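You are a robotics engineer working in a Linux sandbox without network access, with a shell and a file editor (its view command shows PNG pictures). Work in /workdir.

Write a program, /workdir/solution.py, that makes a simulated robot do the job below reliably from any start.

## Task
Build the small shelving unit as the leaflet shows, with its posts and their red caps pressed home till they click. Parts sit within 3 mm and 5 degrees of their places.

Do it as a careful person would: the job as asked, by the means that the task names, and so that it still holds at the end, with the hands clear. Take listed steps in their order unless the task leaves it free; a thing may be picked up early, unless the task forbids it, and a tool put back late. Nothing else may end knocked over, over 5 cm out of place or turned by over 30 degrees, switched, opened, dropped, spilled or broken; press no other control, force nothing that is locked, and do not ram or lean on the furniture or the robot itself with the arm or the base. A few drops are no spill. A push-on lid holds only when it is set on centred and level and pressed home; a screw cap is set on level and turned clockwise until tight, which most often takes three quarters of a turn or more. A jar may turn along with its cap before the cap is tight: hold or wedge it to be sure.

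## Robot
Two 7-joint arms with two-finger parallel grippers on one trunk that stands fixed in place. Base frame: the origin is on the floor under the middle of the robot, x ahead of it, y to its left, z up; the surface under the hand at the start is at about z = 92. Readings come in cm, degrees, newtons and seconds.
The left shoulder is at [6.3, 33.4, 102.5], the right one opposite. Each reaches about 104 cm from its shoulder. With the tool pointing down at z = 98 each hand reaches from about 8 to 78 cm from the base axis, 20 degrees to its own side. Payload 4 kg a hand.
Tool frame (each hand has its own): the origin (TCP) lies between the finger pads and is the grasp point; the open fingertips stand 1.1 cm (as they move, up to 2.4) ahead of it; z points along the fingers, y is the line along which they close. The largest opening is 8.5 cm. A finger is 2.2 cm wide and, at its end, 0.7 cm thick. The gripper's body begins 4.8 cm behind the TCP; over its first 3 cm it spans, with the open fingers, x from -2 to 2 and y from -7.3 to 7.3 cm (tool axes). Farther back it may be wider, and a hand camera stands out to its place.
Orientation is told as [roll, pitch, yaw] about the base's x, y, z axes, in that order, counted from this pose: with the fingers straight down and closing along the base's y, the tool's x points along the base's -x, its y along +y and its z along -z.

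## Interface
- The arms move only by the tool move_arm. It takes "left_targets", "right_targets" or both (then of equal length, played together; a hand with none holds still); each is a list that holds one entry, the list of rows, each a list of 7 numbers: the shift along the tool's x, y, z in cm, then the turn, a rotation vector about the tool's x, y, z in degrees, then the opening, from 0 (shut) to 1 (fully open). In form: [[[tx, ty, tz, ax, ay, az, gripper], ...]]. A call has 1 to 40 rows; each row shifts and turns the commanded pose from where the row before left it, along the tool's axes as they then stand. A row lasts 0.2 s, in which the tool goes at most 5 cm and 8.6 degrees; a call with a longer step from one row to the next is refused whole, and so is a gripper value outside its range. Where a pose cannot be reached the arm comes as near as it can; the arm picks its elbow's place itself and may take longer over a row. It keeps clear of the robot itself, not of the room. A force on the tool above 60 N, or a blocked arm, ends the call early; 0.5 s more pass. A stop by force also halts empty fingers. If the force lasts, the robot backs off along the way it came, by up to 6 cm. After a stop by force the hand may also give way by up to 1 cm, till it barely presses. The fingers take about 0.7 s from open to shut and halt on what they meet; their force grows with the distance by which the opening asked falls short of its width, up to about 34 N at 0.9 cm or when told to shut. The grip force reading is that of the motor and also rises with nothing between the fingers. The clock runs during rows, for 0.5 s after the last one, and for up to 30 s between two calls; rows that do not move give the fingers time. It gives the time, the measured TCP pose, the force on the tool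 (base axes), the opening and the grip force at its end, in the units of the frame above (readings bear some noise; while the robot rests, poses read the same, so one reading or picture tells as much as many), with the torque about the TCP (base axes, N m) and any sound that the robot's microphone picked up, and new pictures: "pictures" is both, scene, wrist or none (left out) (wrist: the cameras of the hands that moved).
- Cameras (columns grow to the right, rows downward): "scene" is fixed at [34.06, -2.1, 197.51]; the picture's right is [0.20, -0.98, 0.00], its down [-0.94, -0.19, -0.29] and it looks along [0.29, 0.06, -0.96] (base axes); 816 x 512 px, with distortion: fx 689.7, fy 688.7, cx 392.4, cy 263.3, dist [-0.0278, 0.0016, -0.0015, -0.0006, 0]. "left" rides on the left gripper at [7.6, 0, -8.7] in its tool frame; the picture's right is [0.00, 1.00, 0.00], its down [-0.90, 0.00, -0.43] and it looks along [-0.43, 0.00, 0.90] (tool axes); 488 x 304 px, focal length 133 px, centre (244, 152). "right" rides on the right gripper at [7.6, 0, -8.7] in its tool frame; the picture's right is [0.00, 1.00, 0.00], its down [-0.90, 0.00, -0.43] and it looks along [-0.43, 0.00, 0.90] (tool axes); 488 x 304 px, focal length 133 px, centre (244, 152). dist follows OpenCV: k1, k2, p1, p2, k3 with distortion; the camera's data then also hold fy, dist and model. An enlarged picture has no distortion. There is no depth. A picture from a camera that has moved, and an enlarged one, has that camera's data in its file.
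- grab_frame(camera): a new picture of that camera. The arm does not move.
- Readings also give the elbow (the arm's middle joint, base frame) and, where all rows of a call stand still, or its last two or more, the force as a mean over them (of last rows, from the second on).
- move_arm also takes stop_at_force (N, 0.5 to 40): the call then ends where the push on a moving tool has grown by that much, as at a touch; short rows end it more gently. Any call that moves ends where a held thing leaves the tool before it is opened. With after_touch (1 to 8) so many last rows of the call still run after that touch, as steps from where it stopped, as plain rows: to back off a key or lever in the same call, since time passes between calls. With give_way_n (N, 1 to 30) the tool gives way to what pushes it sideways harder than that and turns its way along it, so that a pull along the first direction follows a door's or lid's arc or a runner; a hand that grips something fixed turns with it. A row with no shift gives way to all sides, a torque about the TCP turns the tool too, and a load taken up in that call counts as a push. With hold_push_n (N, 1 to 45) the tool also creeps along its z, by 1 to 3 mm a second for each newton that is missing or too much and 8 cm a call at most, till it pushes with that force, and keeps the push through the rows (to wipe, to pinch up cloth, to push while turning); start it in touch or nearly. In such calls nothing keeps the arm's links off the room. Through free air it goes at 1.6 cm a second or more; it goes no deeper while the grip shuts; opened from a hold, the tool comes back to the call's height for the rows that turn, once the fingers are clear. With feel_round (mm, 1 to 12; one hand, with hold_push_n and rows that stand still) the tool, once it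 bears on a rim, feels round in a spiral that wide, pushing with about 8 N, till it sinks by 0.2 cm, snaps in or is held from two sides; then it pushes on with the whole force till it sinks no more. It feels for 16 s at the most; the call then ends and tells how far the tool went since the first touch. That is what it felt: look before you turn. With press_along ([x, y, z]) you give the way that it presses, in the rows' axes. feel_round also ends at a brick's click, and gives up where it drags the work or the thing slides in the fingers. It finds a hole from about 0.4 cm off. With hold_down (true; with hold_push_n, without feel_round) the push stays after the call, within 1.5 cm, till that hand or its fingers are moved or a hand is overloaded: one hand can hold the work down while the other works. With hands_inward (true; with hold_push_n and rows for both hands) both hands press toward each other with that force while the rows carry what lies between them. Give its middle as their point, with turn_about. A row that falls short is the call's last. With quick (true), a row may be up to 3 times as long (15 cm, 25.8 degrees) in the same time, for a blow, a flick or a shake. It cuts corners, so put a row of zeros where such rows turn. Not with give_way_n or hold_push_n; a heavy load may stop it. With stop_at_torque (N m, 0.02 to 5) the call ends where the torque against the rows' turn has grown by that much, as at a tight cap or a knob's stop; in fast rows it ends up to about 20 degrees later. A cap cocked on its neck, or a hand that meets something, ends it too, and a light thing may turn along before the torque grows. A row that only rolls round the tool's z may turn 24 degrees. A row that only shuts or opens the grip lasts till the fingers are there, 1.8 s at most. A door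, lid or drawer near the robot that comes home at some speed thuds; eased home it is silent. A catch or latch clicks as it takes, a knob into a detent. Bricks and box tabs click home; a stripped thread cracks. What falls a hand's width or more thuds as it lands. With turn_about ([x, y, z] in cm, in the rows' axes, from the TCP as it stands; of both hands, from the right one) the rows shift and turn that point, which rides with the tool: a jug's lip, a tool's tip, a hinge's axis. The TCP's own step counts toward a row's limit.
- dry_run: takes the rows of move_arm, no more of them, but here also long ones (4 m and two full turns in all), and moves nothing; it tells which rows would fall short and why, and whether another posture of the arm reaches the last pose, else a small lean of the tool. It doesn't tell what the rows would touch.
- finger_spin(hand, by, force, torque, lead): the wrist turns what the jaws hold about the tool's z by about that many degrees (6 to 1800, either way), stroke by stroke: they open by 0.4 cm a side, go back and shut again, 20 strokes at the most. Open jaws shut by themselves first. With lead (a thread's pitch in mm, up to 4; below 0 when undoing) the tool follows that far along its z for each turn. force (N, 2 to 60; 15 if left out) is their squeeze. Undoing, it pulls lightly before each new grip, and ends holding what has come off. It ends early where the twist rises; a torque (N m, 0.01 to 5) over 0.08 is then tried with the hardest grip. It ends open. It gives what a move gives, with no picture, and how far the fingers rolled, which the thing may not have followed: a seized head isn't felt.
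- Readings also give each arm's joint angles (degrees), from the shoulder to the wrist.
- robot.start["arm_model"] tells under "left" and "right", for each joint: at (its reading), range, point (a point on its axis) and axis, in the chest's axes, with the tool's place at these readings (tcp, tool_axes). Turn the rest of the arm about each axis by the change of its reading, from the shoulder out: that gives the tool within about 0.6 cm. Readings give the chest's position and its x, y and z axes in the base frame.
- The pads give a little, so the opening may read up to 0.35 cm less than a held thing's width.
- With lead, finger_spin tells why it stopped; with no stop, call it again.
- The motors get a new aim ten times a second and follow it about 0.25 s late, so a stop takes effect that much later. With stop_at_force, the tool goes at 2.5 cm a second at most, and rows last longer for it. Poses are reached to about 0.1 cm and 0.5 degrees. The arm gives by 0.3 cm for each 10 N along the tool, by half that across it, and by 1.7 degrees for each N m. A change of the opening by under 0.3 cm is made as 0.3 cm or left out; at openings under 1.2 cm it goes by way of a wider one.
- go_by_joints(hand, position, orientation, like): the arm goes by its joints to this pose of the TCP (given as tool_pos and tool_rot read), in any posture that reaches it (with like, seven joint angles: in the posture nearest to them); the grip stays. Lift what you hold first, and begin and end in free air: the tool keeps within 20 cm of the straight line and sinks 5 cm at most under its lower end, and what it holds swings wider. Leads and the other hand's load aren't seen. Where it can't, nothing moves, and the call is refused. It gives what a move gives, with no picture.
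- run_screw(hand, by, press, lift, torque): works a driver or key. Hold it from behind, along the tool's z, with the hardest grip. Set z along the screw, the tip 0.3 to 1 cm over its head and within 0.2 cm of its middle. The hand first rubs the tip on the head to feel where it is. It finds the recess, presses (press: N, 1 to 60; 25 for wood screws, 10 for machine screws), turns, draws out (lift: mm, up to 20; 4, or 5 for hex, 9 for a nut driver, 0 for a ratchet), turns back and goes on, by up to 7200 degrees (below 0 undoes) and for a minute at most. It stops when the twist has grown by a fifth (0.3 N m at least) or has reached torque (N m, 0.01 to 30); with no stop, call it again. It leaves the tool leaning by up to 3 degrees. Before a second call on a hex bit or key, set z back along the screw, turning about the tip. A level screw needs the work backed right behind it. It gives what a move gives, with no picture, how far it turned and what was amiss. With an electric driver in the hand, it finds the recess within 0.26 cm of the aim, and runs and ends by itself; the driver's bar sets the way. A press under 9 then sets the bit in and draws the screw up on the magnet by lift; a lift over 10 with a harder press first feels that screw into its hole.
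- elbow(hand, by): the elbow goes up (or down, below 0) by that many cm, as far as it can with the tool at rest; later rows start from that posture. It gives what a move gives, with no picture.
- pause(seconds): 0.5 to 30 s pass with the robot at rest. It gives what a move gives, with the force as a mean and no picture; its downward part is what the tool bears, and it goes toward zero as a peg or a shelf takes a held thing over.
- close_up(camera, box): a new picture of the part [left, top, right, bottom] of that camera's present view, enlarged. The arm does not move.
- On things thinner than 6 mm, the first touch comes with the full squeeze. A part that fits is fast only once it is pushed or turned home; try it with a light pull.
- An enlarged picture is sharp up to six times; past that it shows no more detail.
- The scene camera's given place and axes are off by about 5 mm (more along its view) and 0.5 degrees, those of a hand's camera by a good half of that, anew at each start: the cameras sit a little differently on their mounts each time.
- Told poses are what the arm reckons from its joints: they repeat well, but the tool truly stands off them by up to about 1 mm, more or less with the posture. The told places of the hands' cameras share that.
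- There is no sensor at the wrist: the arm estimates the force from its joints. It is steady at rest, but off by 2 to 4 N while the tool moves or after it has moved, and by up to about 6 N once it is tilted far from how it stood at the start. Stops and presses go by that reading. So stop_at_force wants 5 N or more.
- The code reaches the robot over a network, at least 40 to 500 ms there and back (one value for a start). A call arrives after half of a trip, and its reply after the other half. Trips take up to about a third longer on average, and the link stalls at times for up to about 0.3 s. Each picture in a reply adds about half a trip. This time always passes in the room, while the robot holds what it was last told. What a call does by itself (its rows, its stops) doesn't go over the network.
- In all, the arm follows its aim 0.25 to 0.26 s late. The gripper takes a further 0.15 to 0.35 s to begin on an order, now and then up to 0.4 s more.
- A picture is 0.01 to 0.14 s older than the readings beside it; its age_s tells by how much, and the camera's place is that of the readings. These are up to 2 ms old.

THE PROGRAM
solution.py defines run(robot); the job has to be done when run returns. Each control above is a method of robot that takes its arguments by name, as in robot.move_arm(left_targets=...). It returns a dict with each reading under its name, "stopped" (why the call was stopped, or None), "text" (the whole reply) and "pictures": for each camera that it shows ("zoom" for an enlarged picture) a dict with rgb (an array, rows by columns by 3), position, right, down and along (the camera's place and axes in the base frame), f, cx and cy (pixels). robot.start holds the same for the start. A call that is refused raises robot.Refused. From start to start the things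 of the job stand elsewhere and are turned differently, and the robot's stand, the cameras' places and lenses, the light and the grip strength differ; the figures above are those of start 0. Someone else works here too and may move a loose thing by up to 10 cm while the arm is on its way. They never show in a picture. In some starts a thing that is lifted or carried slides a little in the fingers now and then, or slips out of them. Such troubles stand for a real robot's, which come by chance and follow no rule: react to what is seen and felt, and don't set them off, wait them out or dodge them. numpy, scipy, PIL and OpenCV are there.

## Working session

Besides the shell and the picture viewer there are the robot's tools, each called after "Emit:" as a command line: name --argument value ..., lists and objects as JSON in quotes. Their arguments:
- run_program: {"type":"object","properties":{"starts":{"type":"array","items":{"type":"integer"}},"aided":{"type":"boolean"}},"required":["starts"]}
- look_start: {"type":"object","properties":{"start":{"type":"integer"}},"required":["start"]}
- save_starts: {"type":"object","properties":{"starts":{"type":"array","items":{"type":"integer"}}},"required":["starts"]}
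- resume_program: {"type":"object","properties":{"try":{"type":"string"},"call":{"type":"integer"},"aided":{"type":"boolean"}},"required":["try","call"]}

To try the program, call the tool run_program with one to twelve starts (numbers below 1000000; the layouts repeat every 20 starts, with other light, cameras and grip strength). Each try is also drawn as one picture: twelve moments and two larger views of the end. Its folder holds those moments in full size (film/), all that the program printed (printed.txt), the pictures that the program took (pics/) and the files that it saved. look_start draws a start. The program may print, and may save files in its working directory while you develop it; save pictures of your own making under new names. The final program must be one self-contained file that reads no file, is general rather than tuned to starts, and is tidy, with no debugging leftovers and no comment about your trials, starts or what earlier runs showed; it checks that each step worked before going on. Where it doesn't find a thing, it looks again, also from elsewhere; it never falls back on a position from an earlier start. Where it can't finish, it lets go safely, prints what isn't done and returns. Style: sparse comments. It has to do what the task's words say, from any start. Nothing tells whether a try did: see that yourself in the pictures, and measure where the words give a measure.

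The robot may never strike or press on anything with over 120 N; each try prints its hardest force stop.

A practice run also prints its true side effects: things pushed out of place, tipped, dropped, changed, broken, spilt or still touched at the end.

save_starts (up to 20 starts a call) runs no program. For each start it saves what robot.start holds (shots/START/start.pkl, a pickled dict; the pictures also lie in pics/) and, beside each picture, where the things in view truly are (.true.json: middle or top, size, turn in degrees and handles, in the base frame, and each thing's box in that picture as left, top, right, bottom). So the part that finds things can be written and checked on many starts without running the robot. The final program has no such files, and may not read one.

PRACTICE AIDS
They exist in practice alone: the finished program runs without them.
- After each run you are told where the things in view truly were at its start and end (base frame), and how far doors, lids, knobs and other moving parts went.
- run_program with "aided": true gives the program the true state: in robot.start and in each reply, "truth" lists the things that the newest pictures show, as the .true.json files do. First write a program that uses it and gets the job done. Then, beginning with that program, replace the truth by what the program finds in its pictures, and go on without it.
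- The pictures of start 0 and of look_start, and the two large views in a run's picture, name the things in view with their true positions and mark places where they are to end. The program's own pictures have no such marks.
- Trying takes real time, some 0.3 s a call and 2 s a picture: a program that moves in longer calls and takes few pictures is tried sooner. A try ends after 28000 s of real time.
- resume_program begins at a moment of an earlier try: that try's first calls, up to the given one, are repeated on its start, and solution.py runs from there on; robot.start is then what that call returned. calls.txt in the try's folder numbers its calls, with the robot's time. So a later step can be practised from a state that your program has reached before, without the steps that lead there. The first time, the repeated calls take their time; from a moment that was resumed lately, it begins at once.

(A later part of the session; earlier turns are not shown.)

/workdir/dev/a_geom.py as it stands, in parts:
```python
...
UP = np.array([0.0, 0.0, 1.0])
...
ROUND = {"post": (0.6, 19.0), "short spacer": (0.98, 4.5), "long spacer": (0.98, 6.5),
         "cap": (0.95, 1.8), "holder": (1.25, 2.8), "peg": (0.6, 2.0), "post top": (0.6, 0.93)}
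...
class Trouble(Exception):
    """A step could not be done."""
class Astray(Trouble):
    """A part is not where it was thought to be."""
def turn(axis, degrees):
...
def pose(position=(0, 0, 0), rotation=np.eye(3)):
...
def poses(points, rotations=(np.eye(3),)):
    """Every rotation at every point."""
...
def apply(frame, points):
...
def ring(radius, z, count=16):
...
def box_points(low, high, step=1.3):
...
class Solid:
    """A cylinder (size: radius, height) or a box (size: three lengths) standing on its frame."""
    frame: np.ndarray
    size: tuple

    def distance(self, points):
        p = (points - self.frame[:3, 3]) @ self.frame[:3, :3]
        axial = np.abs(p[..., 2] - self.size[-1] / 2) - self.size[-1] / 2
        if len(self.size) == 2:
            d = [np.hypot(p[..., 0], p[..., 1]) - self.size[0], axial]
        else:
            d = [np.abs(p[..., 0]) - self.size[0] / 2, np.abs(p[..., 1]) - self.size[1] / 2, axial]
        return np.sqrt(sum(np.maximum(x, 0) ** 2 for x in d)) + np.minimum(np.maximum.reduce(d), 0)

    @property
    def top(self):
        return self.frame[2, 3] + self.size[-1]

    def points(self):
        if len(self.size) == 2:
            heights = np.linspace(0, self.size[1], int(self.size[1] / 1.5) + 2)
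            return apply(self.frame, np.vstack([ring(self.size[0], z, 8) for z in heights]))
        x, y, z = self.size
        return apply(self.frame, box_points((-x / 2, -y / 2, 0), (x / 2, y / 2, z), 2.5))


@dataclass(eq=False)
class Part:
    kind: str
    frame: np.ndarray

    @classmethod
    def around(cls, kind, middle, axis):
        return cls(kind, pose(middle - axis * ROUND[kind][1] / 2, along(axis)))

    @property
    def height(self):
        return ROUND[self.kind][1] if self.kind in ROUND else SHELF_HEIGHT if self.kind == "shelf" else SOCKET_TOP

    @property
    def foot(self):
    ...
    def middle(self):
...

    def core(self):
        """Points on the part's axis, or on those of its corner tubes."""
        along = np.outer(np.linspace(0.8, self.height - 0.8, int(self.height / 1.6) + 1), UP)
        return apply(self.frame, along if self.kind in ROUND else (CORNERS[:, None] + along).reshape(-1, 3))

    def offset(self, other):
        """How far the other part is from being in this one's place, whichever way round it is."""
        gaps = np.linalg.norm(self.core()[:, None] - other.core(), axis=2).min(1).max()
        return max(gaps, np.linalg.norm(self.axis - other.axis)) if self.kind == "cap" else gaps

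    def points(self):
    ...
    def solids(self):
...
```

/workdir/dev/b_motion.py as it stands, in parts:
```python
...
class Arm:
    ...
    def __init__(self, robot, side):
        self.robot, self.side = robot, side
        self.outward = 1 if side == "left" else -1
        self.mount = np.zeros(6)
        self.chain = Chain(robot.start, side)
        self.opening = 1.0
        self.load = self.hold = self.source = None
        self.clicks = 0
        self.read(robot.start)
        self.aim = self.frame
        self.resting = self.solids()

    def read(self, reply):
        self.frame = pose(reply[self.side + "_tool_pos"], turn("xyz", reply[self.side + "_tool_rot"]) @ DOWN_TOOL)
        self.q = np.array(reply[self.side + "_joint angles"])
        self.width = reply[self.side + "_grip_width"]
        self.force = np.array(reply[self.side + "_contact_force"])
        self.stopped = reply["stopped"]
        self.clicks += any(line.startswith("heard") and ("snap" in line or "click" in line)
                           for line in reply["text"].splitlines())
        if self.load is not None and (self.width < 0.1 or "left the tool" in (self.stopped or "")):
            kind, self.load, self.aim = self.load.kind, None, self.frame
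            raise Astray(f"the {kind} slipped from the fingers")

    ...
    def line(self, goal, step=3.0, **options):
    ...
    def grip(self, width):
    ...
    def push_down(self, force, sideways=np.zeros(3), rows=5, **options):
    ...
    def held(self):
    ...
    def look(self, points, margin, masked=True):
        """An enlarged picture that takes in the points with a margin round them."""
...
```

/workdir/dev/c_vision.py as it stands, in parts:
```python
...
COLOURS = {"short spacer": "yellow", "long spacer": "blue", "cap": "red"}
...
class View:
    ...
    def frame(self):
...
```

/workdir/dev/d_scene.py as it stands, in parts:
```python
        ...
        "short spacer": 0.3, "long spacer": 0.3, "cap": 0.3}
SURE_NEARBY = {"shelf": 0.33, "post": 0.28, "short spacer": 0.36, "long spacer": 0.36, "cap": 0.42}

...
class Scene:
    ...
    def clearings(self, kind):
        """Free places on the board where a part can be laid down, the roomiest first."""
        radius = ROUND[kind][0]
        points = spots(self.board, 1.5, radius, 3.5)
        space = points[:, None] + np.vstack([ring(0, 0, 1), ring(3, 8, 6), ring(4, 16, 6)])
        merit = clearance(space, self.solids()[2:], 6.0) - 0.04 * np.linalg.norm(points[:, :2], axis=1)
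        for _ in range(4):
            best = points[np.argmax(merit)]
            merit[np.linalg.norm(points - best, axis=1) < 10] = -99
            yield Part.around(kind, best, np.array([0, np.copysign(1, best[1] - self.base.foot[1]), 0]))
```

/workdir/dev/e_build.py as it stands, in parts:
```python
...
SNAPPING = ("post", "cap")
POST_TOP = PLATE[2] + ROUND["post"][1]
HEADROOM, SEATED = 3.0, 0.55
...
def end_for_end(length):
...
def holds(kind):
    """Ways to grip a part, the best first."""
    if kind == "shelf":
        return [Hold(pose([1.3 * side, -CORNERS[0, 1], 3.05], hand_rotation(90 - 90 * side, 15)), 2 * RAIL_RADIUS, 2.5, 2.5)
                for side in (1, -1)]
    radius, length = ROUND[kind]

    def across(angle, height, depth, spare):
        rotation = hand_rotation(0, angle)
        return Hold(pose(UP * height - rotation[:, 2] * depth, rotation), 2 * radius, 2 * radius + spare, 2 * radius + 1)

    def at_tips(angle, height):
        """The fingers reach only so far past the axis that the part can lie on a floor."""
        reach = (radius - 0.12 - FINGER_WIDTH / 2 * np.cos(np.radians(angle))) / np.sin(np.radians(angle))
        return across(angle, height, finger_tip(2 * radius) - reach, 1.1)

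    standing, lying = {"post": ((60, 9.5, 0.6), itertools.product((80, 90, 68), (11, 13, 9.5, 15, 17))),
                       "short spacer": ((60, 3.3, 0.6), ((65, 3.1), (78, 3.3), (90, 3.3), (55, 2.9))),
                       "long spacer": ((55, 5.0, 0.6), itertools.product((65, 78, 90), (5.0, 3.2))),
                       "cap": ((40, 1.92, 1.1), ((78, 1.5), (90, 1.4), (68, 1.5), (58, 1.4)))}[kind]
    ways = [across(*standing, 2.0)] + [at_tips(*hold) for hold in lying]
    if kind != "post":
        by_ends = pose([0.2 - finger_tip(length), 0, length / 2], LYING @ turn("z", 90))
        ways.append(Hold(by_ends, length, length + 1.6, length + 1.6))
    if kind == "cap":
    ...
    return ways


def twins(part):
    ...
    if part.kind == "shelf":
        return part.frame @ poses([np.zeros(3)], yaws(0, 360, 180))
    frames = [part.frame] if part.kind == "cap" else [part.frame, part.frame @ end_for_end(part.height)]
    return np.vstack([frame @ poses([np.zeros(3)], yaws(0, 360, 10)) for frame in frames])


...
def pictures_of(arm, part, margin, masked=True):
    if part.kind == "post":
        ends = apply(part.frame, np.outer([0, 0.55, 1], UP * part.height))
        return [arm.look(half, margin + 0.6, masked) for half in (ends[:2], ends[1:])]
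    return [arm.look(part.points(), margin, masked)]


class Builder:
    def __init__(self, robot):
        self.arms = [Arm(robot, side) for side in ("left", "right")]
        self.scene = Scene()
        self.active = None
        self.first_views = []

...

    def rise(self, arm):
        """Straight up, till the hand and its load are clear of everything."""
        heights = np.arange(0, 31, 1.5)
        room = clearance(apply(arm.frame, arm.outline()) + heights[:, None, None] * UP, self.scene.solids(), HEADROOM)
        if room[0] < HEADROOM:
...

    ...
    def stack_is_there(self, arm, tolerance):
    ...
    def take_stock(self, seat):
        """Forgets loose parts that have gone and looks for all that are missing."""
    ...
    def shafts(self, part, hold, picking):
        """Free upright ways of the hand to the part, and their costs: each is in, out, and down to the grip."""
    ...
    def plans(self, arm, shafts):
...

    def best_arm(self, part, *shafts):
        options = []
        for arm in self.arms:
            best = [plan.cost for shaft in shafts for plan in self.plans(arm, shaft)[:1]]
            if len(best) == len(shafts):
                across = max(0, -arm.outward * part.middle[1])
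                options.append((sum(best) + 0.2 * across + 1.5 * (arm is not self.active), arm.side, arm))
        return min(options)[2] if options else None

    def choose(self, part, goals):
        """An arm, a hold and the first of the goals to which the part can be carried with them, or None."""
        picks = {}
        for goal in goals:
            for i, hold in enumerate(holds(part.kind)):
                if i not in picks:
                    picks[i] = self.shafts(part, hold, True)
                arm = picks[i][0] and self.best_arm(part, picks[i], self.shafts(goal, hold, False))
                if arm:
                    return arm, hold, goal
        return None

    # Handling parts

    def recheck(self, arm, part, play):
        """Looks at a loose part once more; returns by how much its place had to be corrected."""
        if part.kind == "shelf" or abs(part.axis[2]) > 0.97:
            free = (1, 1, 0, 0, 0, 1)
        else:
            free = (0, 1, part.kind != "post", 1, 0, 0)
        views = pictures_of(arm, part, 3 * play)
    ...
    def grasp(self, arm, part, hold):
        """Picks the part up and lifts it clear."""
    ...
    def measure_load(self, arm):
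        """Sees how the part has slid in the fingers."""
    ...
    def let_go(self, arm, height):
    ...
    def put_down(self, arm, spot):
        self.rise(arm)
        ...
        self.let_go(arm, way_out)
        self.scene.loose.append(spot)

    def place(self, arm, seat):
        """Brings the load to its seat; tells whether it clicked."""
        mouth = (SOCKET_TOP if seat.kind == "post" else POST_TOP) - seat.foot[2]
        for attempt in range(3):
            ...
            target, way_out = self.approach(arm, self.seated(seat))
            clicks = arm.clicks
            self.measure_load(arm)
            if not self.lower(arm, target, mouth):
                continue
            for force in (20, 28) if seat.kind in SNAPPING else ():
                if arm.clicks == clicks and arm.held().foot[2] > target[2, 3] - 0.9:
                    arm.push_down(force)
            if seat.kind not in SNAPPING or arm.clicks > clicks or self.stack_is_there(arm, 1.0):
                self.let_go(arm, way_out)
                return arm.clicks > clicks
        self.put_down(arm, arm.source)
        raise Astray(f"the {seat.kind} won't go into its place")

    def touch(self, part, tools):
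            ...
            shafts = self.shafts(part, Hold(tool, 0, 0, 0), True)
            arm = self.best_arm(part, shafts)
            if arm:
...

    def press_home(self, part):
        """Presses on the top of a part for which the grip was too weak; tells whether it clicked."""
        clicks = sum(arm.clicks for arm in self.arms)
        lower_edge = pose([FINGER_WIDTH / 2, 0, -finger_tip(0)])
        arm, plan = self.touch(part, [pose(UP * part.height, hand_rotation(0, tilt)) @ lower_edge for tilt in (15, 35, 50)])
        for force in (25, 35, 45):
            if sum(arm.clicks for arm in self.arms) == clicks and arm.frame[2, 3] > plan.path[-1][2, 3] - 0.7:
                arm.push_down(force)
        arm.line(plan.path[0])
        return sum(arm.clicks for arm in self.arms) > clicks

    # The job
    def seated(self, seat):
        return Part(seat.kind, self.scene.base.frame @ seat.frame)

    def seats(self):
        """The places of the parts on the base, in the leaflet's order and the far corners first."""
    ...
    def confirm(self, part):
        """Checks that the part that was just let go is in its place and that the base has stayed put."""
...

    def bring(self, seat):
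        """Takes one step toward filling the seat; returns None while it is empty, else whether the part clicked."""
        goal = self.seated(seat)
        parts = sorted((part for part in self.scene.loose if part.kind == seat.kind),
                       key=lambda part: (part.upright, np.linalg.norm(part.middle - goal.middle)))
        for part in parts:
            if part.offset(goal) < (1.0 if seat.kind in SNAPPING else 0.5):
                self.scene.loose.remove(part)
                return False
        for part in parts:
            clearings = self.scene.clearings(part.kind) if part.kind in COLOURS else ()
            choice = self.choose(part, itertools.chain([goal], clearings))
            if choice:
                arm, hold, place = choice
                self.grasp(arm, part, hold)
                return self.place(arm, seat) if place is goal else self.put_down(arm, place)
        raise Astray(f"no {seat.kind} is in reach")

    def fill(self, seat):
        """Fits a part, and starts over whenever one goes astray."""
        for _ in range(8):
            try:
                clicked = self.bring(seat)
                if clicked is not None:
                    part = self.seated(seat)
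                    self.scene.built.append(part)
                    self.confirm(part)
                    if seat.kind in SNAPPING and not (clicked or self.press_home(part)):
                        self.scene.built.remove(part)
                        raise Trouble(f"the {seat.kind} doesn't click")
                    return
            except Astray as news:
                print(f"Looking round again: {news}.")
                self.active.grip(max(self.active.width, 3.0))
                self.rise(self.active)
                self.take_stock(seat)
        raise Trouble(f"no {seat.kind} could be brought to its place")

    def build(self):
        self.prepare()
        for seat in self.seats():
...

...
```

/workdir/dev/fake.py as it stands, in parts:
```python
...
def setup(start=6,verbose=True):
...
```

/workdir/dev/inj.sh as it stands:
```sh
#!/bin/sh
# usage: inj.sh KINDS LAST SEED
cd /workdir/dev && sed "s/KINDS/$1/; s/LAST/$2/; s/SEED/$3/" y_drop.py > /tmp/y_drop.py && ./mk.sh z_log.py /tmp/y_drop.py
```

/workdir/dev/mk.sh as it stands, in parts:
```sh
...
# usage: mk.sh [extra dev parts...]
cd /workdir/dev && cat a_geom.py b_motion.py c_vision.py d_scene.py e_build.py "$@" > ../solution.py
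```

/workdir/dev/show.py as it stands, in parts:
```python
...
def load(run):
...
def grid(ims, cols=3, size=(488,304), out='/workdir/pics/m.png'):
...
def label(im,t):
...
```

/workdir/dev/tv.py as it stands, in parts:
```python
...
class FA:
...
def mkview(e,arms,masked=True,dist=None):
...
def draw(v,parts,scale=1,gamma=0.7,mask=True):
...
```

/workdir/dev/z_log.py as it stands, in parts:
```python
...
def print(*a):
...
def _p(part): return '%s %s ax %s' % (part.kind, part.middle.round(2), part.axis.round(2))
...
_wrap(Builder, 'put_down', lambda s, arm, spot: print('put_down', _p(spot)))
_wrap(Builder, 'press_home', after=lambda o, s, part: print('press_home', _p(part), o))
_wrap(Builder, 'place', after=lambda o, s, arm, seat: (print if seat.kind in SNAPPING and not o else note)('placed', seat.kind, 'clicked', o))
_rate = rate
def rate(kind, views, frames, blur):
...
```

View /workdir/pics/m.png

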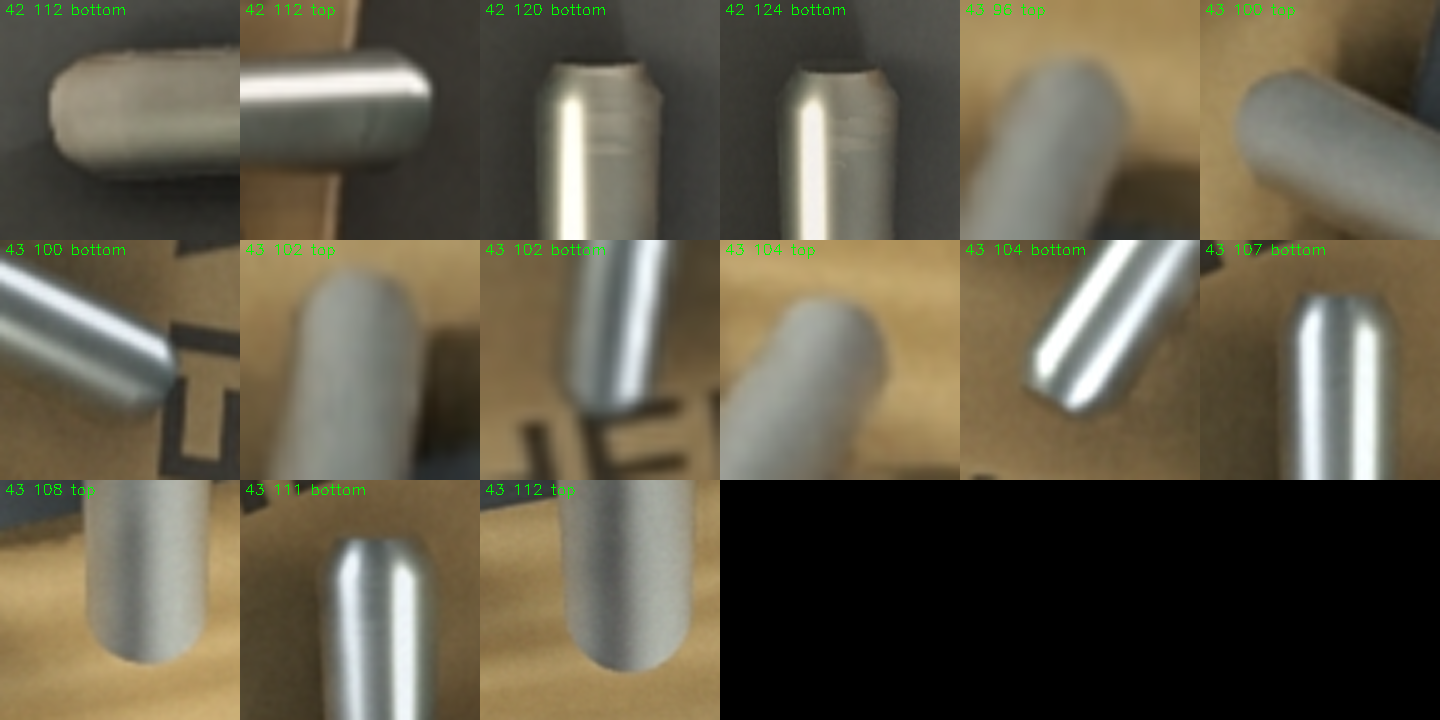

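```bash
cd /workdir/dev; cat > /tmp/t31.py <<'EOF'
exec(open('/workdir/dev/tv.py').read())
ims=[]
for r,ns in ((42,(133,159,237)),(43,(120,218,468))):
    D=load(f'016_start{r}'); arms={s:FA(s) for s in('left','right')}
    for s in arms: arms[s].mount=D['mounts'][s]
    for e in D['log']:
        if e['n'] in ns:
            v=mkview(e,arms,False,12)
            hold=holds('post')[1]; part=Part('post',v.tool@np.linalg.inv(hold.tool))
            t=min([t for t in e['truth'] if t['name']=='steel post'],key=lambda t:np.linalg.norm(t['centre']-part.middle))
            top = part.frame @ pose(UP * (part.height - ROUND["post top"][1]))
            slides = box_points((0, -0.2, -3), (0, 0.2, 1.5), 0.04)
            sc=rate("post top", [v], top @ poses(slides), 0.02); b=slides[np.argmax(sc)]
            print(r,e['n'],'true',apply(np.linalg.inv(part.frame),t['centre'])-UP*9.5,'found',b,sc.max())
            ims.append(label(draw(v,[Part('post top',top@pose(b))]),str(e['n'])))
grid(ims,cols=3)
EOF
timeout 100 python /tmp/t31.py
```

```text
42 133 true [ 0.03 -0.06 -0.14] found [ 0.    0.04 -0.09] 0.3357582471587441
42 159 true [-0.18  0.08  0.21] found [0.   0.04 1.46] 0.4316566749052568
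42 237 true [ 0.05  0.13 -1.24] found [ 0.    0.04 -1.17] 0.4401594400405883
43 120 true [ 0.18 -0.21  0.09] found [0.   0.12 1.1 ] 0.4092716357924721
43 218 true [ 0.2  -0.17 -0.85] found [ 0.   -0.2  -0.81] 0.41858857328241517
43 468 true [-0.1  -0.05  0.02] found [ 0.   -0.04  0.07] 0.5000052126971157
```

View /workdir/pics/m.png

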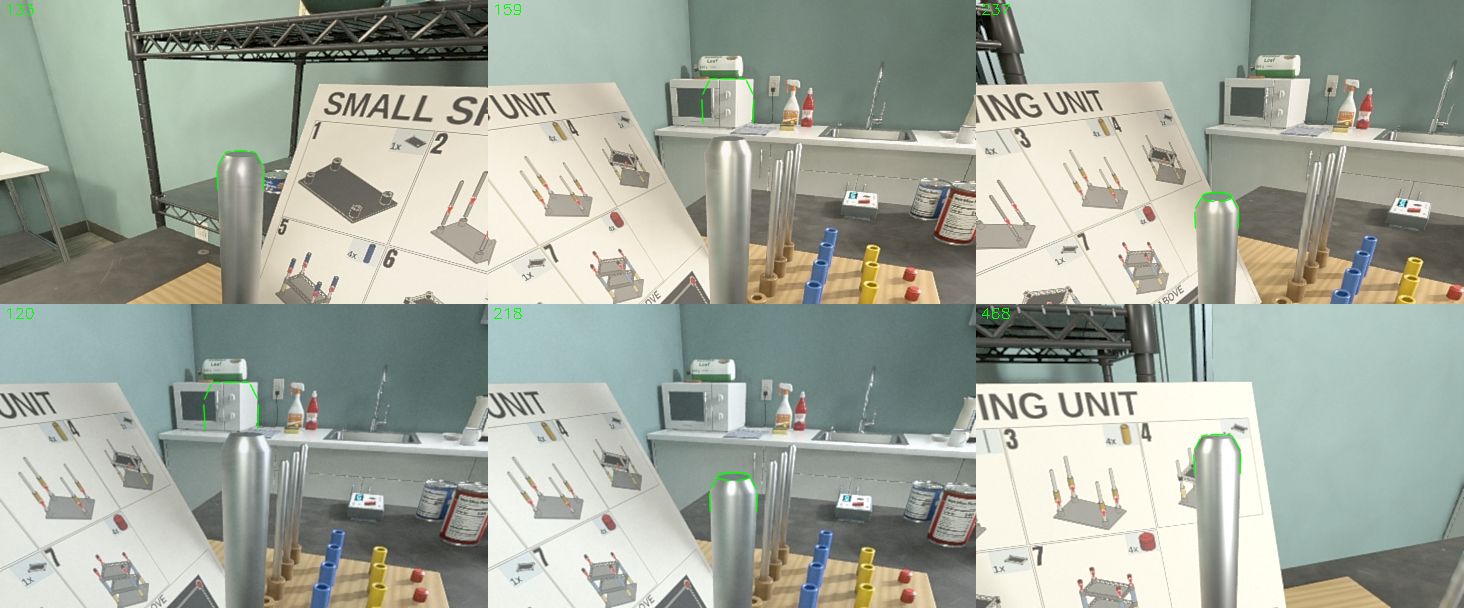

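```bash
cd /workdir/runs; grep -h '^examine\|^identify\|^FOUND\|^refine\|^Look' 016_start4[2345]/moves.txt | grep -v 'score 0.[3-9].*ERR \[.0\.[01]. *.0\.[01]' | cut -c1-170; grep -c . 016_start43/moves.txt; grep -h '^identify' 016_start4[2345]/moves.txt | cut -c1-170
```

```text
refine  post [ 73.55 -10.98 102.74] ax [0. 0. 1.] moved [-0.   -0.03  0.  ] turned 0.0 score 0.43 ERR [0.05 0.02 0.04] tilt 0/0
refine  post [ 73.6  -10.97 102.74] ax [0. 0. 1.] moved [0.05 0.01 0.  ] turned 0.0 score 0.43 ERR [0.1  0.03 0.04] tilt 0/0
Looking round again: the post was dropped.
examine post [ 66.97  16.97 103.54] ax [0. 0. 1.] ERR [8.97 9.27 8.94] tilt 90/0
identify post [ 66.92  17.17 103.54] ax [0. 0. 1.] score 0.28 3 views ERR [8.92 9.47 8.94] tilt 90/0
examine post [ 73.41 -11.06 102.74] ax [0. 0. 1.] ERR [-0.09  6.14  0.04] tilt 0/0
identify post [ 73.17 -10.94  99.76] ax [-0.05  0.02  1.  ] score 0.20 3 views ERR [-0.33  6.26 -2.94] tilt 0/3
examine post [57.99  7.71 94.74] ax [ 0.97  0.23 -0.  ] ERR [-0.01  0.01  0.14] tilt 90/90
FOUND [([58.0, 7.7, 94.6], 90)] missing 0 cpu 143
refine  post [57.99  7.7  94.64] ax [0.97 0.23 0.  ] moved [ 0.01 -0.02  0.  ] turned 0.1 score 0.46 ERR [-0.01  0.    0.04] tilt 90/90
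refine  post [57.99  7.7  94.64] ax [0.97 0.23 0.  ] moved [ 0.   -0.01  0.  ] turned 0.1 score 0.48 ERR [-0.01 -0.    0.04] tilt 90/90
Looking round again: the post won't go into its place.
FOUND [([58.0, 7.7, 94.6], 90)] missing 0 cpu 161
refine  post [57.99  7.69 94.64] ax [0.97 0.24 0.  ] moved [ 0. -0.  0.] turned 0.1 score 0.52 ERR [-1.11 -0.31  0.04] tilt 90/90
refine  post [57.99  7.69 94.64] ax [0.97 0.23 0.  ] moved [ 0.   -0.01  0.  ] turned 0.1 score 0.51 ERR [-1.11 -0.31  0.04] tilt 90/90
refine  post [ 73.5  -11.02 102.66] ax [0. 0. 1.] moved [ 0.06 -0.16  0.  ] turned 0.0 score 0.43 ERR [-0.   -0.02 -0.04] tilt 0/0
Looking round again: the post was dropped.
examine post [ 67.01  17.03 103.46] ax [0. 0. 1.] ERR [5.91 8.03 8.86] tilt 90/0
identify post [ 66.99  17.28 102.55] ax [-0.01  0.03  1.  ] score 0.27 3 views ERR [5.89 8.28 7.95] tilt 90/2
examine post [61.23  8.98 94.58] ax [-0.95  0.32  0.01] ERR [ 0.13 -0.02 -0.02] tilt 90/89
FOUND [([61.2, 9.0, 94.6], 90)] missing 0 cpu 141
Looking round again: the post won't go into its place.
FOUND [([61.2, 9.2, 94.6], 90)] missing 0 cpu 159
refine  post [61.29  9.33 94.56] ax [ 0.95 -0.32  0.  ] moved [0.05 0.15 0.  ] turned 0.2 score 0.53 ERR [-0.71  0.53 -0.04] tilt 90/90
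refine  post [61.29  9.33 94.56] ax [ 0.95 -0.32  0.  ] moved [-0. -0. -0.] turned 0.0 score 0.51 ERR [-0.71  0.53 -0.04] tilt 90/90
Looking round again: the post was dropped.
examine post [ 67.    -0.97 103.46] ax [0. 0. 1.] ERR [5.3  2.63 8.96] tilt 85/0
identify post [ 66.95  -0.97 102.79] ax [-0.02  0.01  1.  ] score 0.22 3 views ERR [5.25 2.63 8.29] tilt 85/1
examine post [ 73.37 -17.25 102.66] ax [0. 0. 1.] ERR [-0.13  6.15 -0.04] tilt 0/0
identify post [ 73.33 -17.2   99.05] ax [-0.05 -0.    1.  ] score 0.29 3 views ERR [-0.17  6.2  -3.65] tilt 0/3
FOUND [] missing 0 cpu 179
refine  post [ 73.61 -17.31  99.07] ax [-0.05 -0.    1.  ] moved [ 0.28 -0.11  0.01] turned 0.0 score 0.27 ERR [ 0.11  6.09 -3.63] tilt 0/3
refine  post [ 74.27 -17.12  99.1 ] ax [-0.05 -0.    1.  ] moved [0.66 0.19 0.03] turned 0.0 score 0.20 ERR [ 0.77  6.28 -3.6 ] tilt 0/3
Looking round again: the post is not where it was.
examine post [ 67.    -0.97 103.46] ax [0. 0. 1.] ERR [5.3  2.63 8.96] tilt 85/0
identify post [ 66.89  -1.13 103.89] ax [-0.02 -0.01  1.  ] score 0.27 3 views ERR [5.19 2.47 9.39] tilt 85/1
examine post [ 73.4  -17.25 102.66] ax [0. 0. 1.] ERR [-0.1   6.15 -0.04] tilt 0/0
identify post [ 73.33 -17.21  98.93] ax [-0.05  0.    1.  ] score 0.30 3 views ERR [-0.17  6.19 -3.77] tilt 0/3
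FOUND [] missing 0 cpu 195
refine  post [ 73.49 -17.44  98.94] ax [-0.05  0.    1.  ] moved [ 0.16 -0.23  0.01] turned 0.0 score 0.26 ERR [-0.01  5.96 -3.76] tilt 0/3
refine  post [ 73.53 -17.58  98.94] ax [-0.05  0.    1.  ] moved [ 0.04 -0.15  0.  ] turned 0.0 score 0.17 ERR [ 0.03  5.82 -3.76] tilt 0/3
Looking round again: the post is not where it was.
examine post [ 67.    -0.97 103.46] ax [0. 0. 1.] ERR [5.3  2.63 8.96] tilt 85/0
identify post [ 66.88  -0.88 101.83] ax [-0.02  0.01  1.  ] score 0.25 3 views ERR [5.18 2.72 7.33] tilt 85/1
examine post [ 73.36 -17.26 102.66] ax [0. 0. 1.] ERR [-0.14  6.14 -0.04] tilt 0/0
identify post [ 73.33 -17.18  98.98] ax [-0.05  0.    1.  ] score 0.29 3 views ERR [-0.17  6.22 -3.72] tilt 0/3
FOUND [] missing 0 cpu 210
refine  post [ 73.66 -17.29  99.  ] ax [-0.05  0.    1.  ] moved [ 0.33 -0.11  0.02] turned 0.0 score 0.26 ERR [ 0.16  6.11 -3.7 ] tilt 0/3
refine  post [ 74.28 -17.32  99.03] ax [-0.05  0.    1.  ] moved [ 0.62 -0.03  0.03] turned 0.0 score 0.19 ERR [ 0.78  6.08 -3.67] tilt 0/3
Looking round again: the post is not where it was.
examine post [ 67.    -0.97 103.46] ax [0. 0. 1.] ERR [5.3  2.63 8.96] tilt 85/0
identify post [ 66.91  -1.14 103.46] ax [0. 0. 1.] score 0.25 3 views ERR [5.21 2.46 8.96] tilt 85/0
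examine post [ 73.39 -17.24 102.66] ax [0. 0. 1.] ERR [-0.11  6.16 -0.04] tilt 0/0
identify post [ 73.33 -17.2   99.22] ax [-0.05 -0.01  1.  ] score 0.26 3 views ERR [-0.17  6.2  -3.48] tilt 0/3
examine post [61.82 -3.59 94.46] ax [-0.68  0.73  0.08] ERR [ 0.12  0.01 -0.04] tilt 85/86
FOUND [([61.8, -3.6, 94.4], 86)] missing 0 cpu 303
refine  post [61.7  -3.68 94.41] ax [-0.68  0.73  0.07] moved [-0.07 -0.06  0.  ] turned 0.1 score 0.44 ERR [-0.   -0.08 -0.09] tilt 85/86
Looking round again: the post was dropped.
examine post [ 66.99  -0.92 103.46] ax [0. 0. 1.] ERR [ 7.59 -0.52  8.86] tilt 90/0
identify post [ 66.94  -1.03 102.17] ax [-0.01 -0.01  1.  ] score 0.26 3 views ERR [ 7.54 -0.63  7.57] tilt 90/1
examine post [ 53.21 -16.99 102.66] ax [0. 0. 1.] ERR [ -6.19 -16.59   8.06] tilt 90/0
identify post [ 52.96 -16.9  102.66] ax [0. 0. 1.] score 0.23 3 views ERR [ -6.44 -16.5    8.06] tilt 90/0
examine post [59.43 -0.34 94.57] ax [-0.83  0.55  0.01] ERR [ 0.03  0.06 -0.03] tilt 90/90
FOUND [([59.5, -0.3, 94.6], 90)] missing 0 cpu 155
refine  post [ 73.51 -10.94 102.73] ax [0. 0. 1.] moved [0.03 0.01 0.  ] turned 0.0 score 0.44 ERR [0.01 0.06 0.03] tilt 0/0
Looking round again: the post was dropped.
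examine post [ 66.94  16.99 103.53] ax [0. 0. 1.] ERR [2.24 6.99 8.93] tilt 90/0
identify post [ 66.82  17.24 103.53] ax [0. 0. 1.] score 0.27 3 views ERR [2.12 7.24 8.93] tilt 90/0
examine post [ 73.49 -10.9  102.73] ax [0. 0. 1.] ERR [-0.01  6.3   0.03] tilt 0/0
identify post [ 73.18 -10.79 100.05] ax [-0.05  0.02  1.  ] score 0.24 3 views ERR [-0.32  6.41 -2.65] tilt 0/3
examine post [ 53.16 -23.46 102.73] ax [0. 0. 1.] ERR [-20.34  -0.06   0.03] tilt 0/0
identify post [ 53.04 -23.42 100.03] ax [-0.06  0.01  1.  ] score 0.27 3 views ERR [-20.46  -0.02  -2.67] tilt 0/3
examine post [64.62 10.08 94.64] ax [-0.62  0.78 -0.  ] ERR [-0.08  0.08  0.04] tilt 90/90
FOUND [([64.8, 10.0, 94.6], 90)] missing 0 cpu 140
refine  post [ 73.61 -17.18 102.73] ax [0. 0. 1.] moved [ 0.12 -0.    0.  ] turned 0.0 score 0.39 ERR [0.11 0.02 0.03] tilt 0/0
refine  post [ 73.52 -23.34 102.73] ax [0. 0. 1.] moved [0.05 0.17 0.  ] turned 0.0 score 0.43 ERR [0.02 0.06 0.03] tilt 0/0
refine  post [ 73.65 -23.39 102.73] ax [0. 0. 1.] moved [ 0.13 -0.05  0.  ] turned 0.0 score 0.42 ERR [0.15 0.01 0.03] tilt 0/0
refine  post [ 73.52 -29.52 102.73] ax [0. 0. 1.] moved [0.03 0.19 0.  ] turned 0.0 score 0.48 ERR [0.02 0.08 0.03] tilt 0/0
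refine  post [ 73.51 -29.53 102.73] ax [0. 0. 1.] moved [-0.01 -0.01  0.  ] turned 0.0 score 0.48 ERR [0.01 0.07 0.03] tilt 0/0
Looking round again: the post was dropped.
examine post [ 50.49 -10.84 103.53] ax [0. 0. 1.] ERR [-0.01 -0.04 -0.07] tilt 0/0
FOUND [] missing 0 cpu 173
439
identify post [ 66.92  17.17 103.54] ax [0. 0. 1.] score 0.28 3 views ERR [8.92 9.47 8.94] tilt 90/0
identify post [ 73.17 -10.94  99.76] ax [-0.05  0.02  1.  ] score 0.20 3 views ERR [-0.33  6.26 -2.94] tilt 0/3
identify post [57.98  7.73 94.64] ax [0.97 0.23 0.  ] score 0.54 3 views ERR [-0.02  0.03  0.04] tilt 90/90
identify post [ 66.99  17.28 102.55] ax [-0.01  0.03  1.  ] score 0.27 3 views ERR [5.89 8.28 7.95] tilt 90/2
identify post [61.2   9.04 94.56] ax [ 0.95 -0.32  0.  ] score 0.58 3 views ERR [ 0.1   0.04 -0.04] tilt 90/90
identify post [ 66.95  -0.97 102.79] ax [-0.02  0.01  1.  ] score 0.22 3 views ERR [5.25 2.63 8.29] tilt 85/1
identify post [ 73.33 -17.2   99.05] ax [-0.05 -0.    1.  ] score 0.29 3 views ERR [-0.17  6.2  -3.65] tilt 0/3
identify post [ 66.89  -1.13 103.89] ax [-0.02 -0.01  1.  ] score 0.27 3 views ERR [5.19 2.47 9.39] tilt 85/1
identify post [ 73.33 -17.21  98.93] ax [-0.05  0.    1.  ] score 0.30 3 views ERR [-0.17  6.19 -3.77] tilt 0/3
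identify post [ 66.88  -0.88 101.83] ax [-0.02  0.01  1.  ] score 0.25 3 views ERR [5.18 2.72 7.33] tilt 85/1
identify post [ 73.33 -17.18  98.98] ax [-0.05  0.    1.  ] score 0.29 3 views ERR [-0.17  6.22 -3.72] tilt 0/3
identify post [ 66.91  -1.14 103.46] ax [0. 0. 1.] score 0.25 3 views ERR [5.21 2.46 8.96] tilt 85/0
identify post [ 73.33 -17.2   99.22] ax [-0.05 -0.01  1.  ] score 0.26 3 views ERR [-0.17  6.2  -3.48] tilt 0/3
identify post [61.76 -3.62 94.41] ax [-0.68  0.73  0.07] score 0.48 3 views ERR [ 0.06 -0.02 -0.09] tilt 85/86
identify post [ 66.94  -1.03 102.17] ax [-0.01 -0.01  1.  ] score 0.26 3 views ERR [ 7.54 -0.63  7.57] tilt 90/1
identify post [ 52.96 -16.9  102.66] ax [0. 0. 1.] score 0.23 3 views ERR [ -6.44 -16.5    8.06] tilt 90/0
identify post [59.51 -0.34 94.56] ax [ 0.83 -0.56  0.  ] score 0.52 3 views ERR [ 0.11  0.06 -0.04] tilt 90/90
identify post [ 66.82  17.24 103.53] ax [0. 0. 1.] score 0.27 3 views ERR [2.12 7.24 8.93] tilt 90/0
identify post [ 73.18 -10.79 100.05] ax [-0.05  0.02  1.  ] score 0.24 3 views ERR [-0.32  6.41 -2.65] tilt 0/3
identify post [ 53.04 -23.42 100.03] ax [-0.06  0.01  1.  ] score 0.27 3 views ERR [-20.46  -0.02  -2.67] tilt 0/3
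identify post [64.77  9.97 94.63] ax [-0.62  0.78  0.  ] score 0.61 3 views ERR [ 0.07 -0.03  0.03] tilt 90/90
identify post [ 50.47 -10.81 103.53] ax [0. 0. 1.] score 0.52 3 views ERR [-0.03 -0.01 -0.07] tilt 0/0
```

```bash
cd /workdir/dev; python - <<'EOF'
import re
def sub(f,a,b,n=1):
    s=open(f).read(); assert s.count(a)>=1,(f,a); open(f,'w').write(s.replace(a,b) if n==0 else s.replace(a,b,n))
sub('a_geom.py','''class Part:
    kind: str
    frame: np.ndarray
''','''class Part:
    """A thing and its pose; keyed where it matters, and is known, which of its like ends is the foot."""
    kind: str
    frame: np.ndarray
    keyed: bool = False
''')
sub('a_geom.py','''        """How far the other part is from being in this one's place, whichever way round it is."""
        gaps = np.linalg.norm(self.core()[:, None] - other.core(), axis=2).min(1).max()
        return max(gaps, np.linalg.norm(self.axis - other.axis)) if self.kind == "cap" else gaps
''','''        """How far the other part is from being in this one's place."""
        gaps = np.linalg.norm(self.core()[:, None] - other.core(), axis=2).min(1).max()
        return gaps if self.reversible else max(gaps, np.linalg.norm(self.axis - other.axis))
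''')
sub('a_geom.py','''    def core(self):''','''    @property
    def reversible(self):
        return self.kind in ROUND and self.kind != "cap" and not self.keyed

    def core(self):''')
sub('d_scene.py','"post": 0.28, "short','"post": 0.38, "short')
sub('d_scene.py','''            yield Part.around(kind, best, np.array([0, np.copysign(1, best[1] - self.base.foot[1]), 0]))''',
'''            yield from (Part(kind, Part.around(kind, best, axis).frame, True) for axis in np.array([[0, 1.0, 0], [0, -1, 0]]))''')
sub('d_scene.py','''        space = points[:, None] + np.vstack([ring(0, 0, 1), ring(3, 8, 6), ring(4, 16, 6)])
''','''        body = Part.around(kind, 0 * UP, np.array([0, 1.0, 0])).core()
        space = points[:, None] + np.vstack([body, ring(3, 8, 6), ring(4, 16, 6)])
''')
e='e_build.py'
sub(e,'''    frames = [part.frame] if part.kind == "cap" else [part.frame, part.frame @ end_for_end(part.height)]
''','''    frames = [part.frame] + [part.frame @ end_for_end(part.height)] * part.reversible
''')
sub(e,'itertools.product((80, 90, 68), (11, 13, 9.5, 15, 17))','itertools.product((80, 90, 68), (11, 13, 9.5, 7.5, 15, 17))')
sub(e,'''        if part.kind == "post":
            # Only its top shows well; a slight lean is taken out by the socket.
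            top = part.frame @ pose(UP * (part.height - ROUND["post top"][1]))
            slides = box_points((0, -0.2, -3), (0, 0.2, 1.5), 0.04)
            view = arm.look(apply(top, [UP * -3, UP * 2.5]), 1.0, False)
            scores = rate("post top", [view], top @ poses(slides), 0.02)
            seen, score = Part("post", part.frame @ pose(slides[np.argmax(scores)] * UP)), scores.max()
        else:
''','''        if part.kind == "post":
            # Only its top shows well, so that is sought against two backgrounds. The socket takes out a slight lean.
            slides = box_points((0, -0.2, -3), (0, 0.2, 1.5), 0.04)
            scores, start = np.ones(len(slides)), arm.aim
            for angle in (5, 0):
                arm.line(start @ arm.load.frame @ pose(UP * angle / 5, turn("z", angle)) @ arm.hold.tool)
                top = arm.held().frame @ pose(UP * (part.height - ROUND["post top"][1]))
                view = arm.look(apply(top, [UP * -3, UP * 2.5]), 1.0, False)
                scores = np.minimum(scores, rate("post top", [view], top @ poses(slides), 0.02))
            seen, score = Part("post", arm.held().frame @ pose(slides[np.argmax(scores)] * UP)), scores.max()
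        else:
''')
sub(e,'''        self.scene.loose.append(spot)
''','''        self.scene.loose.append(Part(spot.kind, spot.frame, arm.source.keyed))
''')
sub(e,'''        """Brings the load to its seat; tells whether it clicked."""
''','''        """Brings the load to its seat and lets go of it."""
''')
sub(e,'''            clicks = arm.clicks
            self.measure_load(arm)''','''            self.measure_load(arm)''')
sub(e,'''            for force in (20, 28) if seat.kind in SNAPPING else ():
                if arm.clicks == clicks and arm.held().foot[2] > target[2, 3] - 0.9:
                    arm.push_down(force)
            if seat.kind not in SNAPPING or arm.clicks > clicks or self.stack_is_there(arm, 1.0):
                self.let_go(arm, way_out)
                return arm.clicks > clicks
''','''            for force in (20, 28):
                if self.awaits_click(seat) and arm.held().foot[2] > target[2, 3] - 0.9:
                    arm.push_down(force)
            if attempt or not self.awaits_click(seat) or self.stack_is_there(arm, 1.0):
                return self.let_go(arm, way_out)
''')
sub(e,'''        """Presses on the top of a part for which the grip was too weak; tells whether it clicked."""
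        clicks = sum(arm.clicks for arm in self.arms)
''','''        """Presses on the top of a part for which the grip was too weak."""
''')
sub(e,'''        for force in (25, 35, 45):
            if sum(arm.clicks for arm in self.arms) == clicks and arm.frame[2, 3] > plan.path[-1][2, 3] - 0.7:
                arm.push_down(force)
        arm.line(plan.path[0])
        return sum(arm.clicks for arm in self.arms) > clicks
''','''        for force in (26, 36):
            if self.awaits_click(part) and arm.frame[2, 3] > plan.path[-1][2, 3] - 0.7:
                arm.push_down(force)
        arm.line(plan.path[0])

    def awaits_click(self, part):
        return part.kind in SNAPPING and not any(arm.clicked for arm in self.arms)
''')
sub('b_motion.py','self.clicks = 0','self.clicked = False')
sub('b_motion.py','''        self.clicks += any(line.startswith("heard") and ("snap" in line or "click" in line)
                           for line''','''        self.clicked |= any(line.startswith("heard") and ("snap" in line or "click" in line)
                            for line''')
sub(e,'return Part(seat.kind, self.scene.base.frame @ seat.frame)','return Part(seat.kind, self.scene.base.frame @ seat.frame, True)')
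s=open(e).read()
a=s.index('    def bring(self, seat):'); b=s.index('    def build(self):')
s=s[:a]+'''    def bring(self, seat):
        """Takes one step toward filling the seat; tells whether a part is in it then."""
        goal = self.seated(seat)
        parts = sorted((part for part in self.scene.loose if part.kind == seat.kind),
                       key=lambda part: (part.upright, np.linalg.norm(part.middle - goal.middle)))
        for part in parts:
            if part.offset(goal) < (1.0 if seat.kind in SNAPPING else 0.5):
                self.scene.loose.remove(part)
                return True
        for part in parts:
            clearings = self.scene.clearings(part.kind) if part.kind in COLOURS or part.keyed else ()
            choice = self.choose(part, itertools.chain([goal], clearings))
            if choice:
                arm, hold, place = choice
                self.grasp(arm, part, hold)
                self.place(arm, seat) if place is goal else self.put_down(arm, place)
                return place is goal
        raise Astray(f"no {seat.kind} is in reach")

    def fill(self, seat):
        """Fits a part, and starts over whenever one goes astray."""
        scene = self.scene
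        for arm in self.arms:
            arm.clicked = False
        for _ in range(10):
            try:
                if not self.bring(seat):
                    continue
                part = self.seated(seat)
                scene.built.append(part)
                self.confirm(part)
                if self.awaits_click(part):
                    self.press_home(part)
                if not self.awaits_click(part):
                    return
                scene.built.remove(part)
                if part.kind == "cap":
                    raise Trouble("the cap doesn't click")
                print("The post doesn't click; turning it end for end.")
                scene.loose.append(Part(part.kind, part.frame @ end_for_end(part.height), True))
            except Astray as news:
                print(f"Looking round again: {news}.")
                self.active.grip(max(self.active.width, 3.0))
                self.rise(self.active, [Solid(pose(scene.base.foot), (100, POST_TOP))])
                self.take_stock(seat)
        raise Trouble(f"no {seat.kind} could be brought to its place")

'''+s[b:]
open(e,'w').write(s)
sub(e,'''    def rise(self, arm):''','''    def rise(self, arm, unseen=()):''')
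sub(e,'''heights[:, None, None] * UP, self.scene.solids(), HEADROOM)''','''heights[:, None, None] * UP, [*self.scene.solids(), *unseen], HEADROOM)''')
sub('z_log.py',"print('press_home', _p(part), o))","print('press_home', _p(part), 'clicked', not s.awaits_click(part)))")
sub('z_log.py',"(print if seat.kind in SNAPPING and not o else note)('placed', seat.kind, 'clicked', o))","(print if s.awaits_click(seat) else note)('placed', seat.kind, 'clicked', not s.awaits_click(seat)))")
EOF
cat > /tmp/t32.py <<'EOF'
import sys; sys.argv=sys.argv[:1]; __name__='x'
exec(open('/workdir/dev/fake.py').read())
R,B=setup(6,False); S=B.scene
for seat in B.seats()[:4]:
    S.loose.remove([p for p in S.loose if p.kind=='post'][0])
    goal=B.seated(seat); part=Part('post',goal.frame@end_for_end(19),True); S.loose.append(part)
    t=time.time(); c=B.choose(part,itertools.chain([goal],S.clearings('post')))
    print(goal.foot,c and (c[0].side,c[1].tool[:3,3],c[1].tool[:3,2],c[2] is goal,c[2].middle,c[2].axis),round(time.time()-t))
    if c:
        for pk,p in ((True,part),(False,c[2])): print('   ',[(round(pl.cost,1),pl.path[-1][:3,2].round(2),pl.path[-1][:3,0].round(2)) for pl in B.plans(c[0],B.shafts(p,c[1],pk))[:1]])
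    S.loose.remove(part); S.built.append(goal)
EOF
cd /tmp; export OMP_NUM_THREADS=1 OPENBLAS_NUM_THREADS=1; timeout 550 python /tmp/t32.py
```

```text
[67. 17. 94.] ('left', array([-1.9,  0. ,  7.5]), array([ 1.,  0., -0.]), True, array([ 67. ,  17. , 103.5]), array([0., 0., 1.])) 2
    [(np.float64(1.1), array([ 0.3, -0.9,  0. ]), array([ 0., -0., -1.]))]
    [(np.float64(2.7), array([ 0.8,  0.6, -0. ]), array([0., 0., 1.]))]
[67. -1. 94.] ('left', array([-1.9,  0. ,  9.5]), array([ 1.,  0., -0.]), True, array([ 67. ,  -1. , 103.5]), array([0., 0., 1.])) 2
    [(np.float64(7.9), array([0.9, 0.5, 0. ]), array([ 0.,  0., -1.]))]
    [(np.float64(1.0), array([ 0.6, -0.8, -0. ]), array([ 0., -0.,  1.]))]
[57. 17. 94.] ('left', array([-1.9,  0. , 11. ]), array([ 1.,  0., -0.]), True, array([ 57. ,  17. , 103.5]), array([0., 0., 1.])) 2
    [(np.float64(6.8), array([0.9, 0.3, 0. ]), array([ 0., -0., -1.]))]
    [(np.float64(0.4), array([ 0.2, -1. , -0. ]), array([ 0., -0.,  1.]))]
[57. -1. 94.] ('left', array([-1.9,  0. , 11. ]), array([ 1.,  0., -0.]), True, array([ 57. ,  -1. , 103.5]), array([0., 0., 1.])) 1
    [(np.float64(7.1), array([1. , 0.2, 0. ]), array([ 0., -0., -1.]))]
    [(np.float64(0.3), array([ 0.9,  0.3, -0. ]), array([0., 0., 1.]))]
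```

```bash
cd /workdir/dev; cat > ed.py <<'EOF'
def sub(f,a,b,n=1):
    s=open('/workdir/dev/'+f).read(); assert s.count(a)>=1,(f,a); open('/workdir/dev/'+f,'w').write(s.replace(a,b) if n==0 else s.replace(a,b,n))
def cut(f,a,b,new):
    s=open('/workdir/dev/'+f).read(); i=s.index(a); j=s.index(b,i); open('/workdir/dev/'+f,'w').write(s[:i]+new+s[j:])
e='e_build.py'
EOF
python - <<'EOF'
from ed import *
cut(e,'    def best_arm(','    # Handling parts','''    def best_arm(self, part, *shafts):
        """The least cost at which one arm can follow all the shafts, and that arm."""
        options = [(np.inf, None)]
        for arm in self.arms:
            best = [plan.cost for shaft in shafts for plan in self.plans(arm, shaft)[:1]]
            if len(best) == len(shafts):
                across = max(0, -arm.outward * part.middle[1])
                options.append((sum(best) + 0.2 * across + 1.5 * (arm is not self.active), arm))
        return min(options, key=lambda option: option[0])

    def choose(self, part, goals):
        """An arm, a hold and the first of the goals to which the part can be carried with them, or None."""
        ways, picks = holds(part.kind), {}
        for goal in goals:
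            least, choice = np.inf, None
            for i, hold in enumerate(ways):
                if i not in picks:
                    picks[i] = self.shafts(part, hold, True)
                if picks[i][0]:
                    cost, arm = self.best_arm(part, picks[i], self.shafts(goal, hold, False))
                    if cost + 3 * bool(i) < least:
                        least, choice = cost + 3 * bool(i), (arm, hold, goal)
                if least < 9:
                    break
            if choice:
                return choice
        return None

''')
sub(e,'arm = self.best_arm(part, shafts)','arm = self.best_arm(part, shafts)[1]')
EOF
cd /tmp; export OMP_NUM_THREADS=1 OPENBLAS_NUM_THREADS=1; timeout 550 python /tmp/t32.py; /workdir/dev/inj.sh 'post=0.7' 4 1
```

```text
[67. 17. 94.] ('left', array([-1.9,  0. ,  7.5]), array([ 1.,  0., -0.]), True, array([ 67. ,  17. , 103.5]), array([0., 0., 1.])) 2
    [(np.float64(1.1), array([ 0.3, -0.9,  0. ]), array([ 0., -0., -1.]))]
    [(np.float64(2.7), array([ 0.8,  0.6, -0. ]), array([0., 0., 1.]))]
[67. -1. 94.] ('left', array([-1.9,  0. ,  7.5]), array([ 1.,  0., -0.]), True, array([ 67. ,  -1. , 103.5]), array([0., 0., 1.])) 2
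    [(np.float64(1.9), array([0.9, 0.5, 0. ]), array([ 0.,  0., -1.]))]
    [(np.float64(3.5), array([ 0.6, -0.8, -0. ]), array([ 0., -0.,  1.]))]
[57. 17. 94.] ('left', array([-1.9,  0. ,  9.5]), array([ 1.,  0., -0.]), True, array([ 57. ,  17. , 103.5]), array([0., 0., 1.])) 2
    [(np.float64(4.8), array([0.9, 0.3, 0. ]), array([ 0., -0., -1.]))]
    [(np.float64(0.6), array([ 0.6,  0.8, -0. ]), array([0., 0., 1.]))]
[57. -1. 94.] ('left', array([-1.9,  0. ,  9.5]), array([ 1.,  0., -0.]), True, array([ 57. ,  -1. , 103.5]), array([0., 0., 1.])) 2
    [(np.float64(1.9), array([1., 0., 0.]), array([ 0., -0., -1.]))]
    [(np.float64(0.5), array([ 0.9,  0.3, -0. ]), array([0., 0., 1.]))]
```

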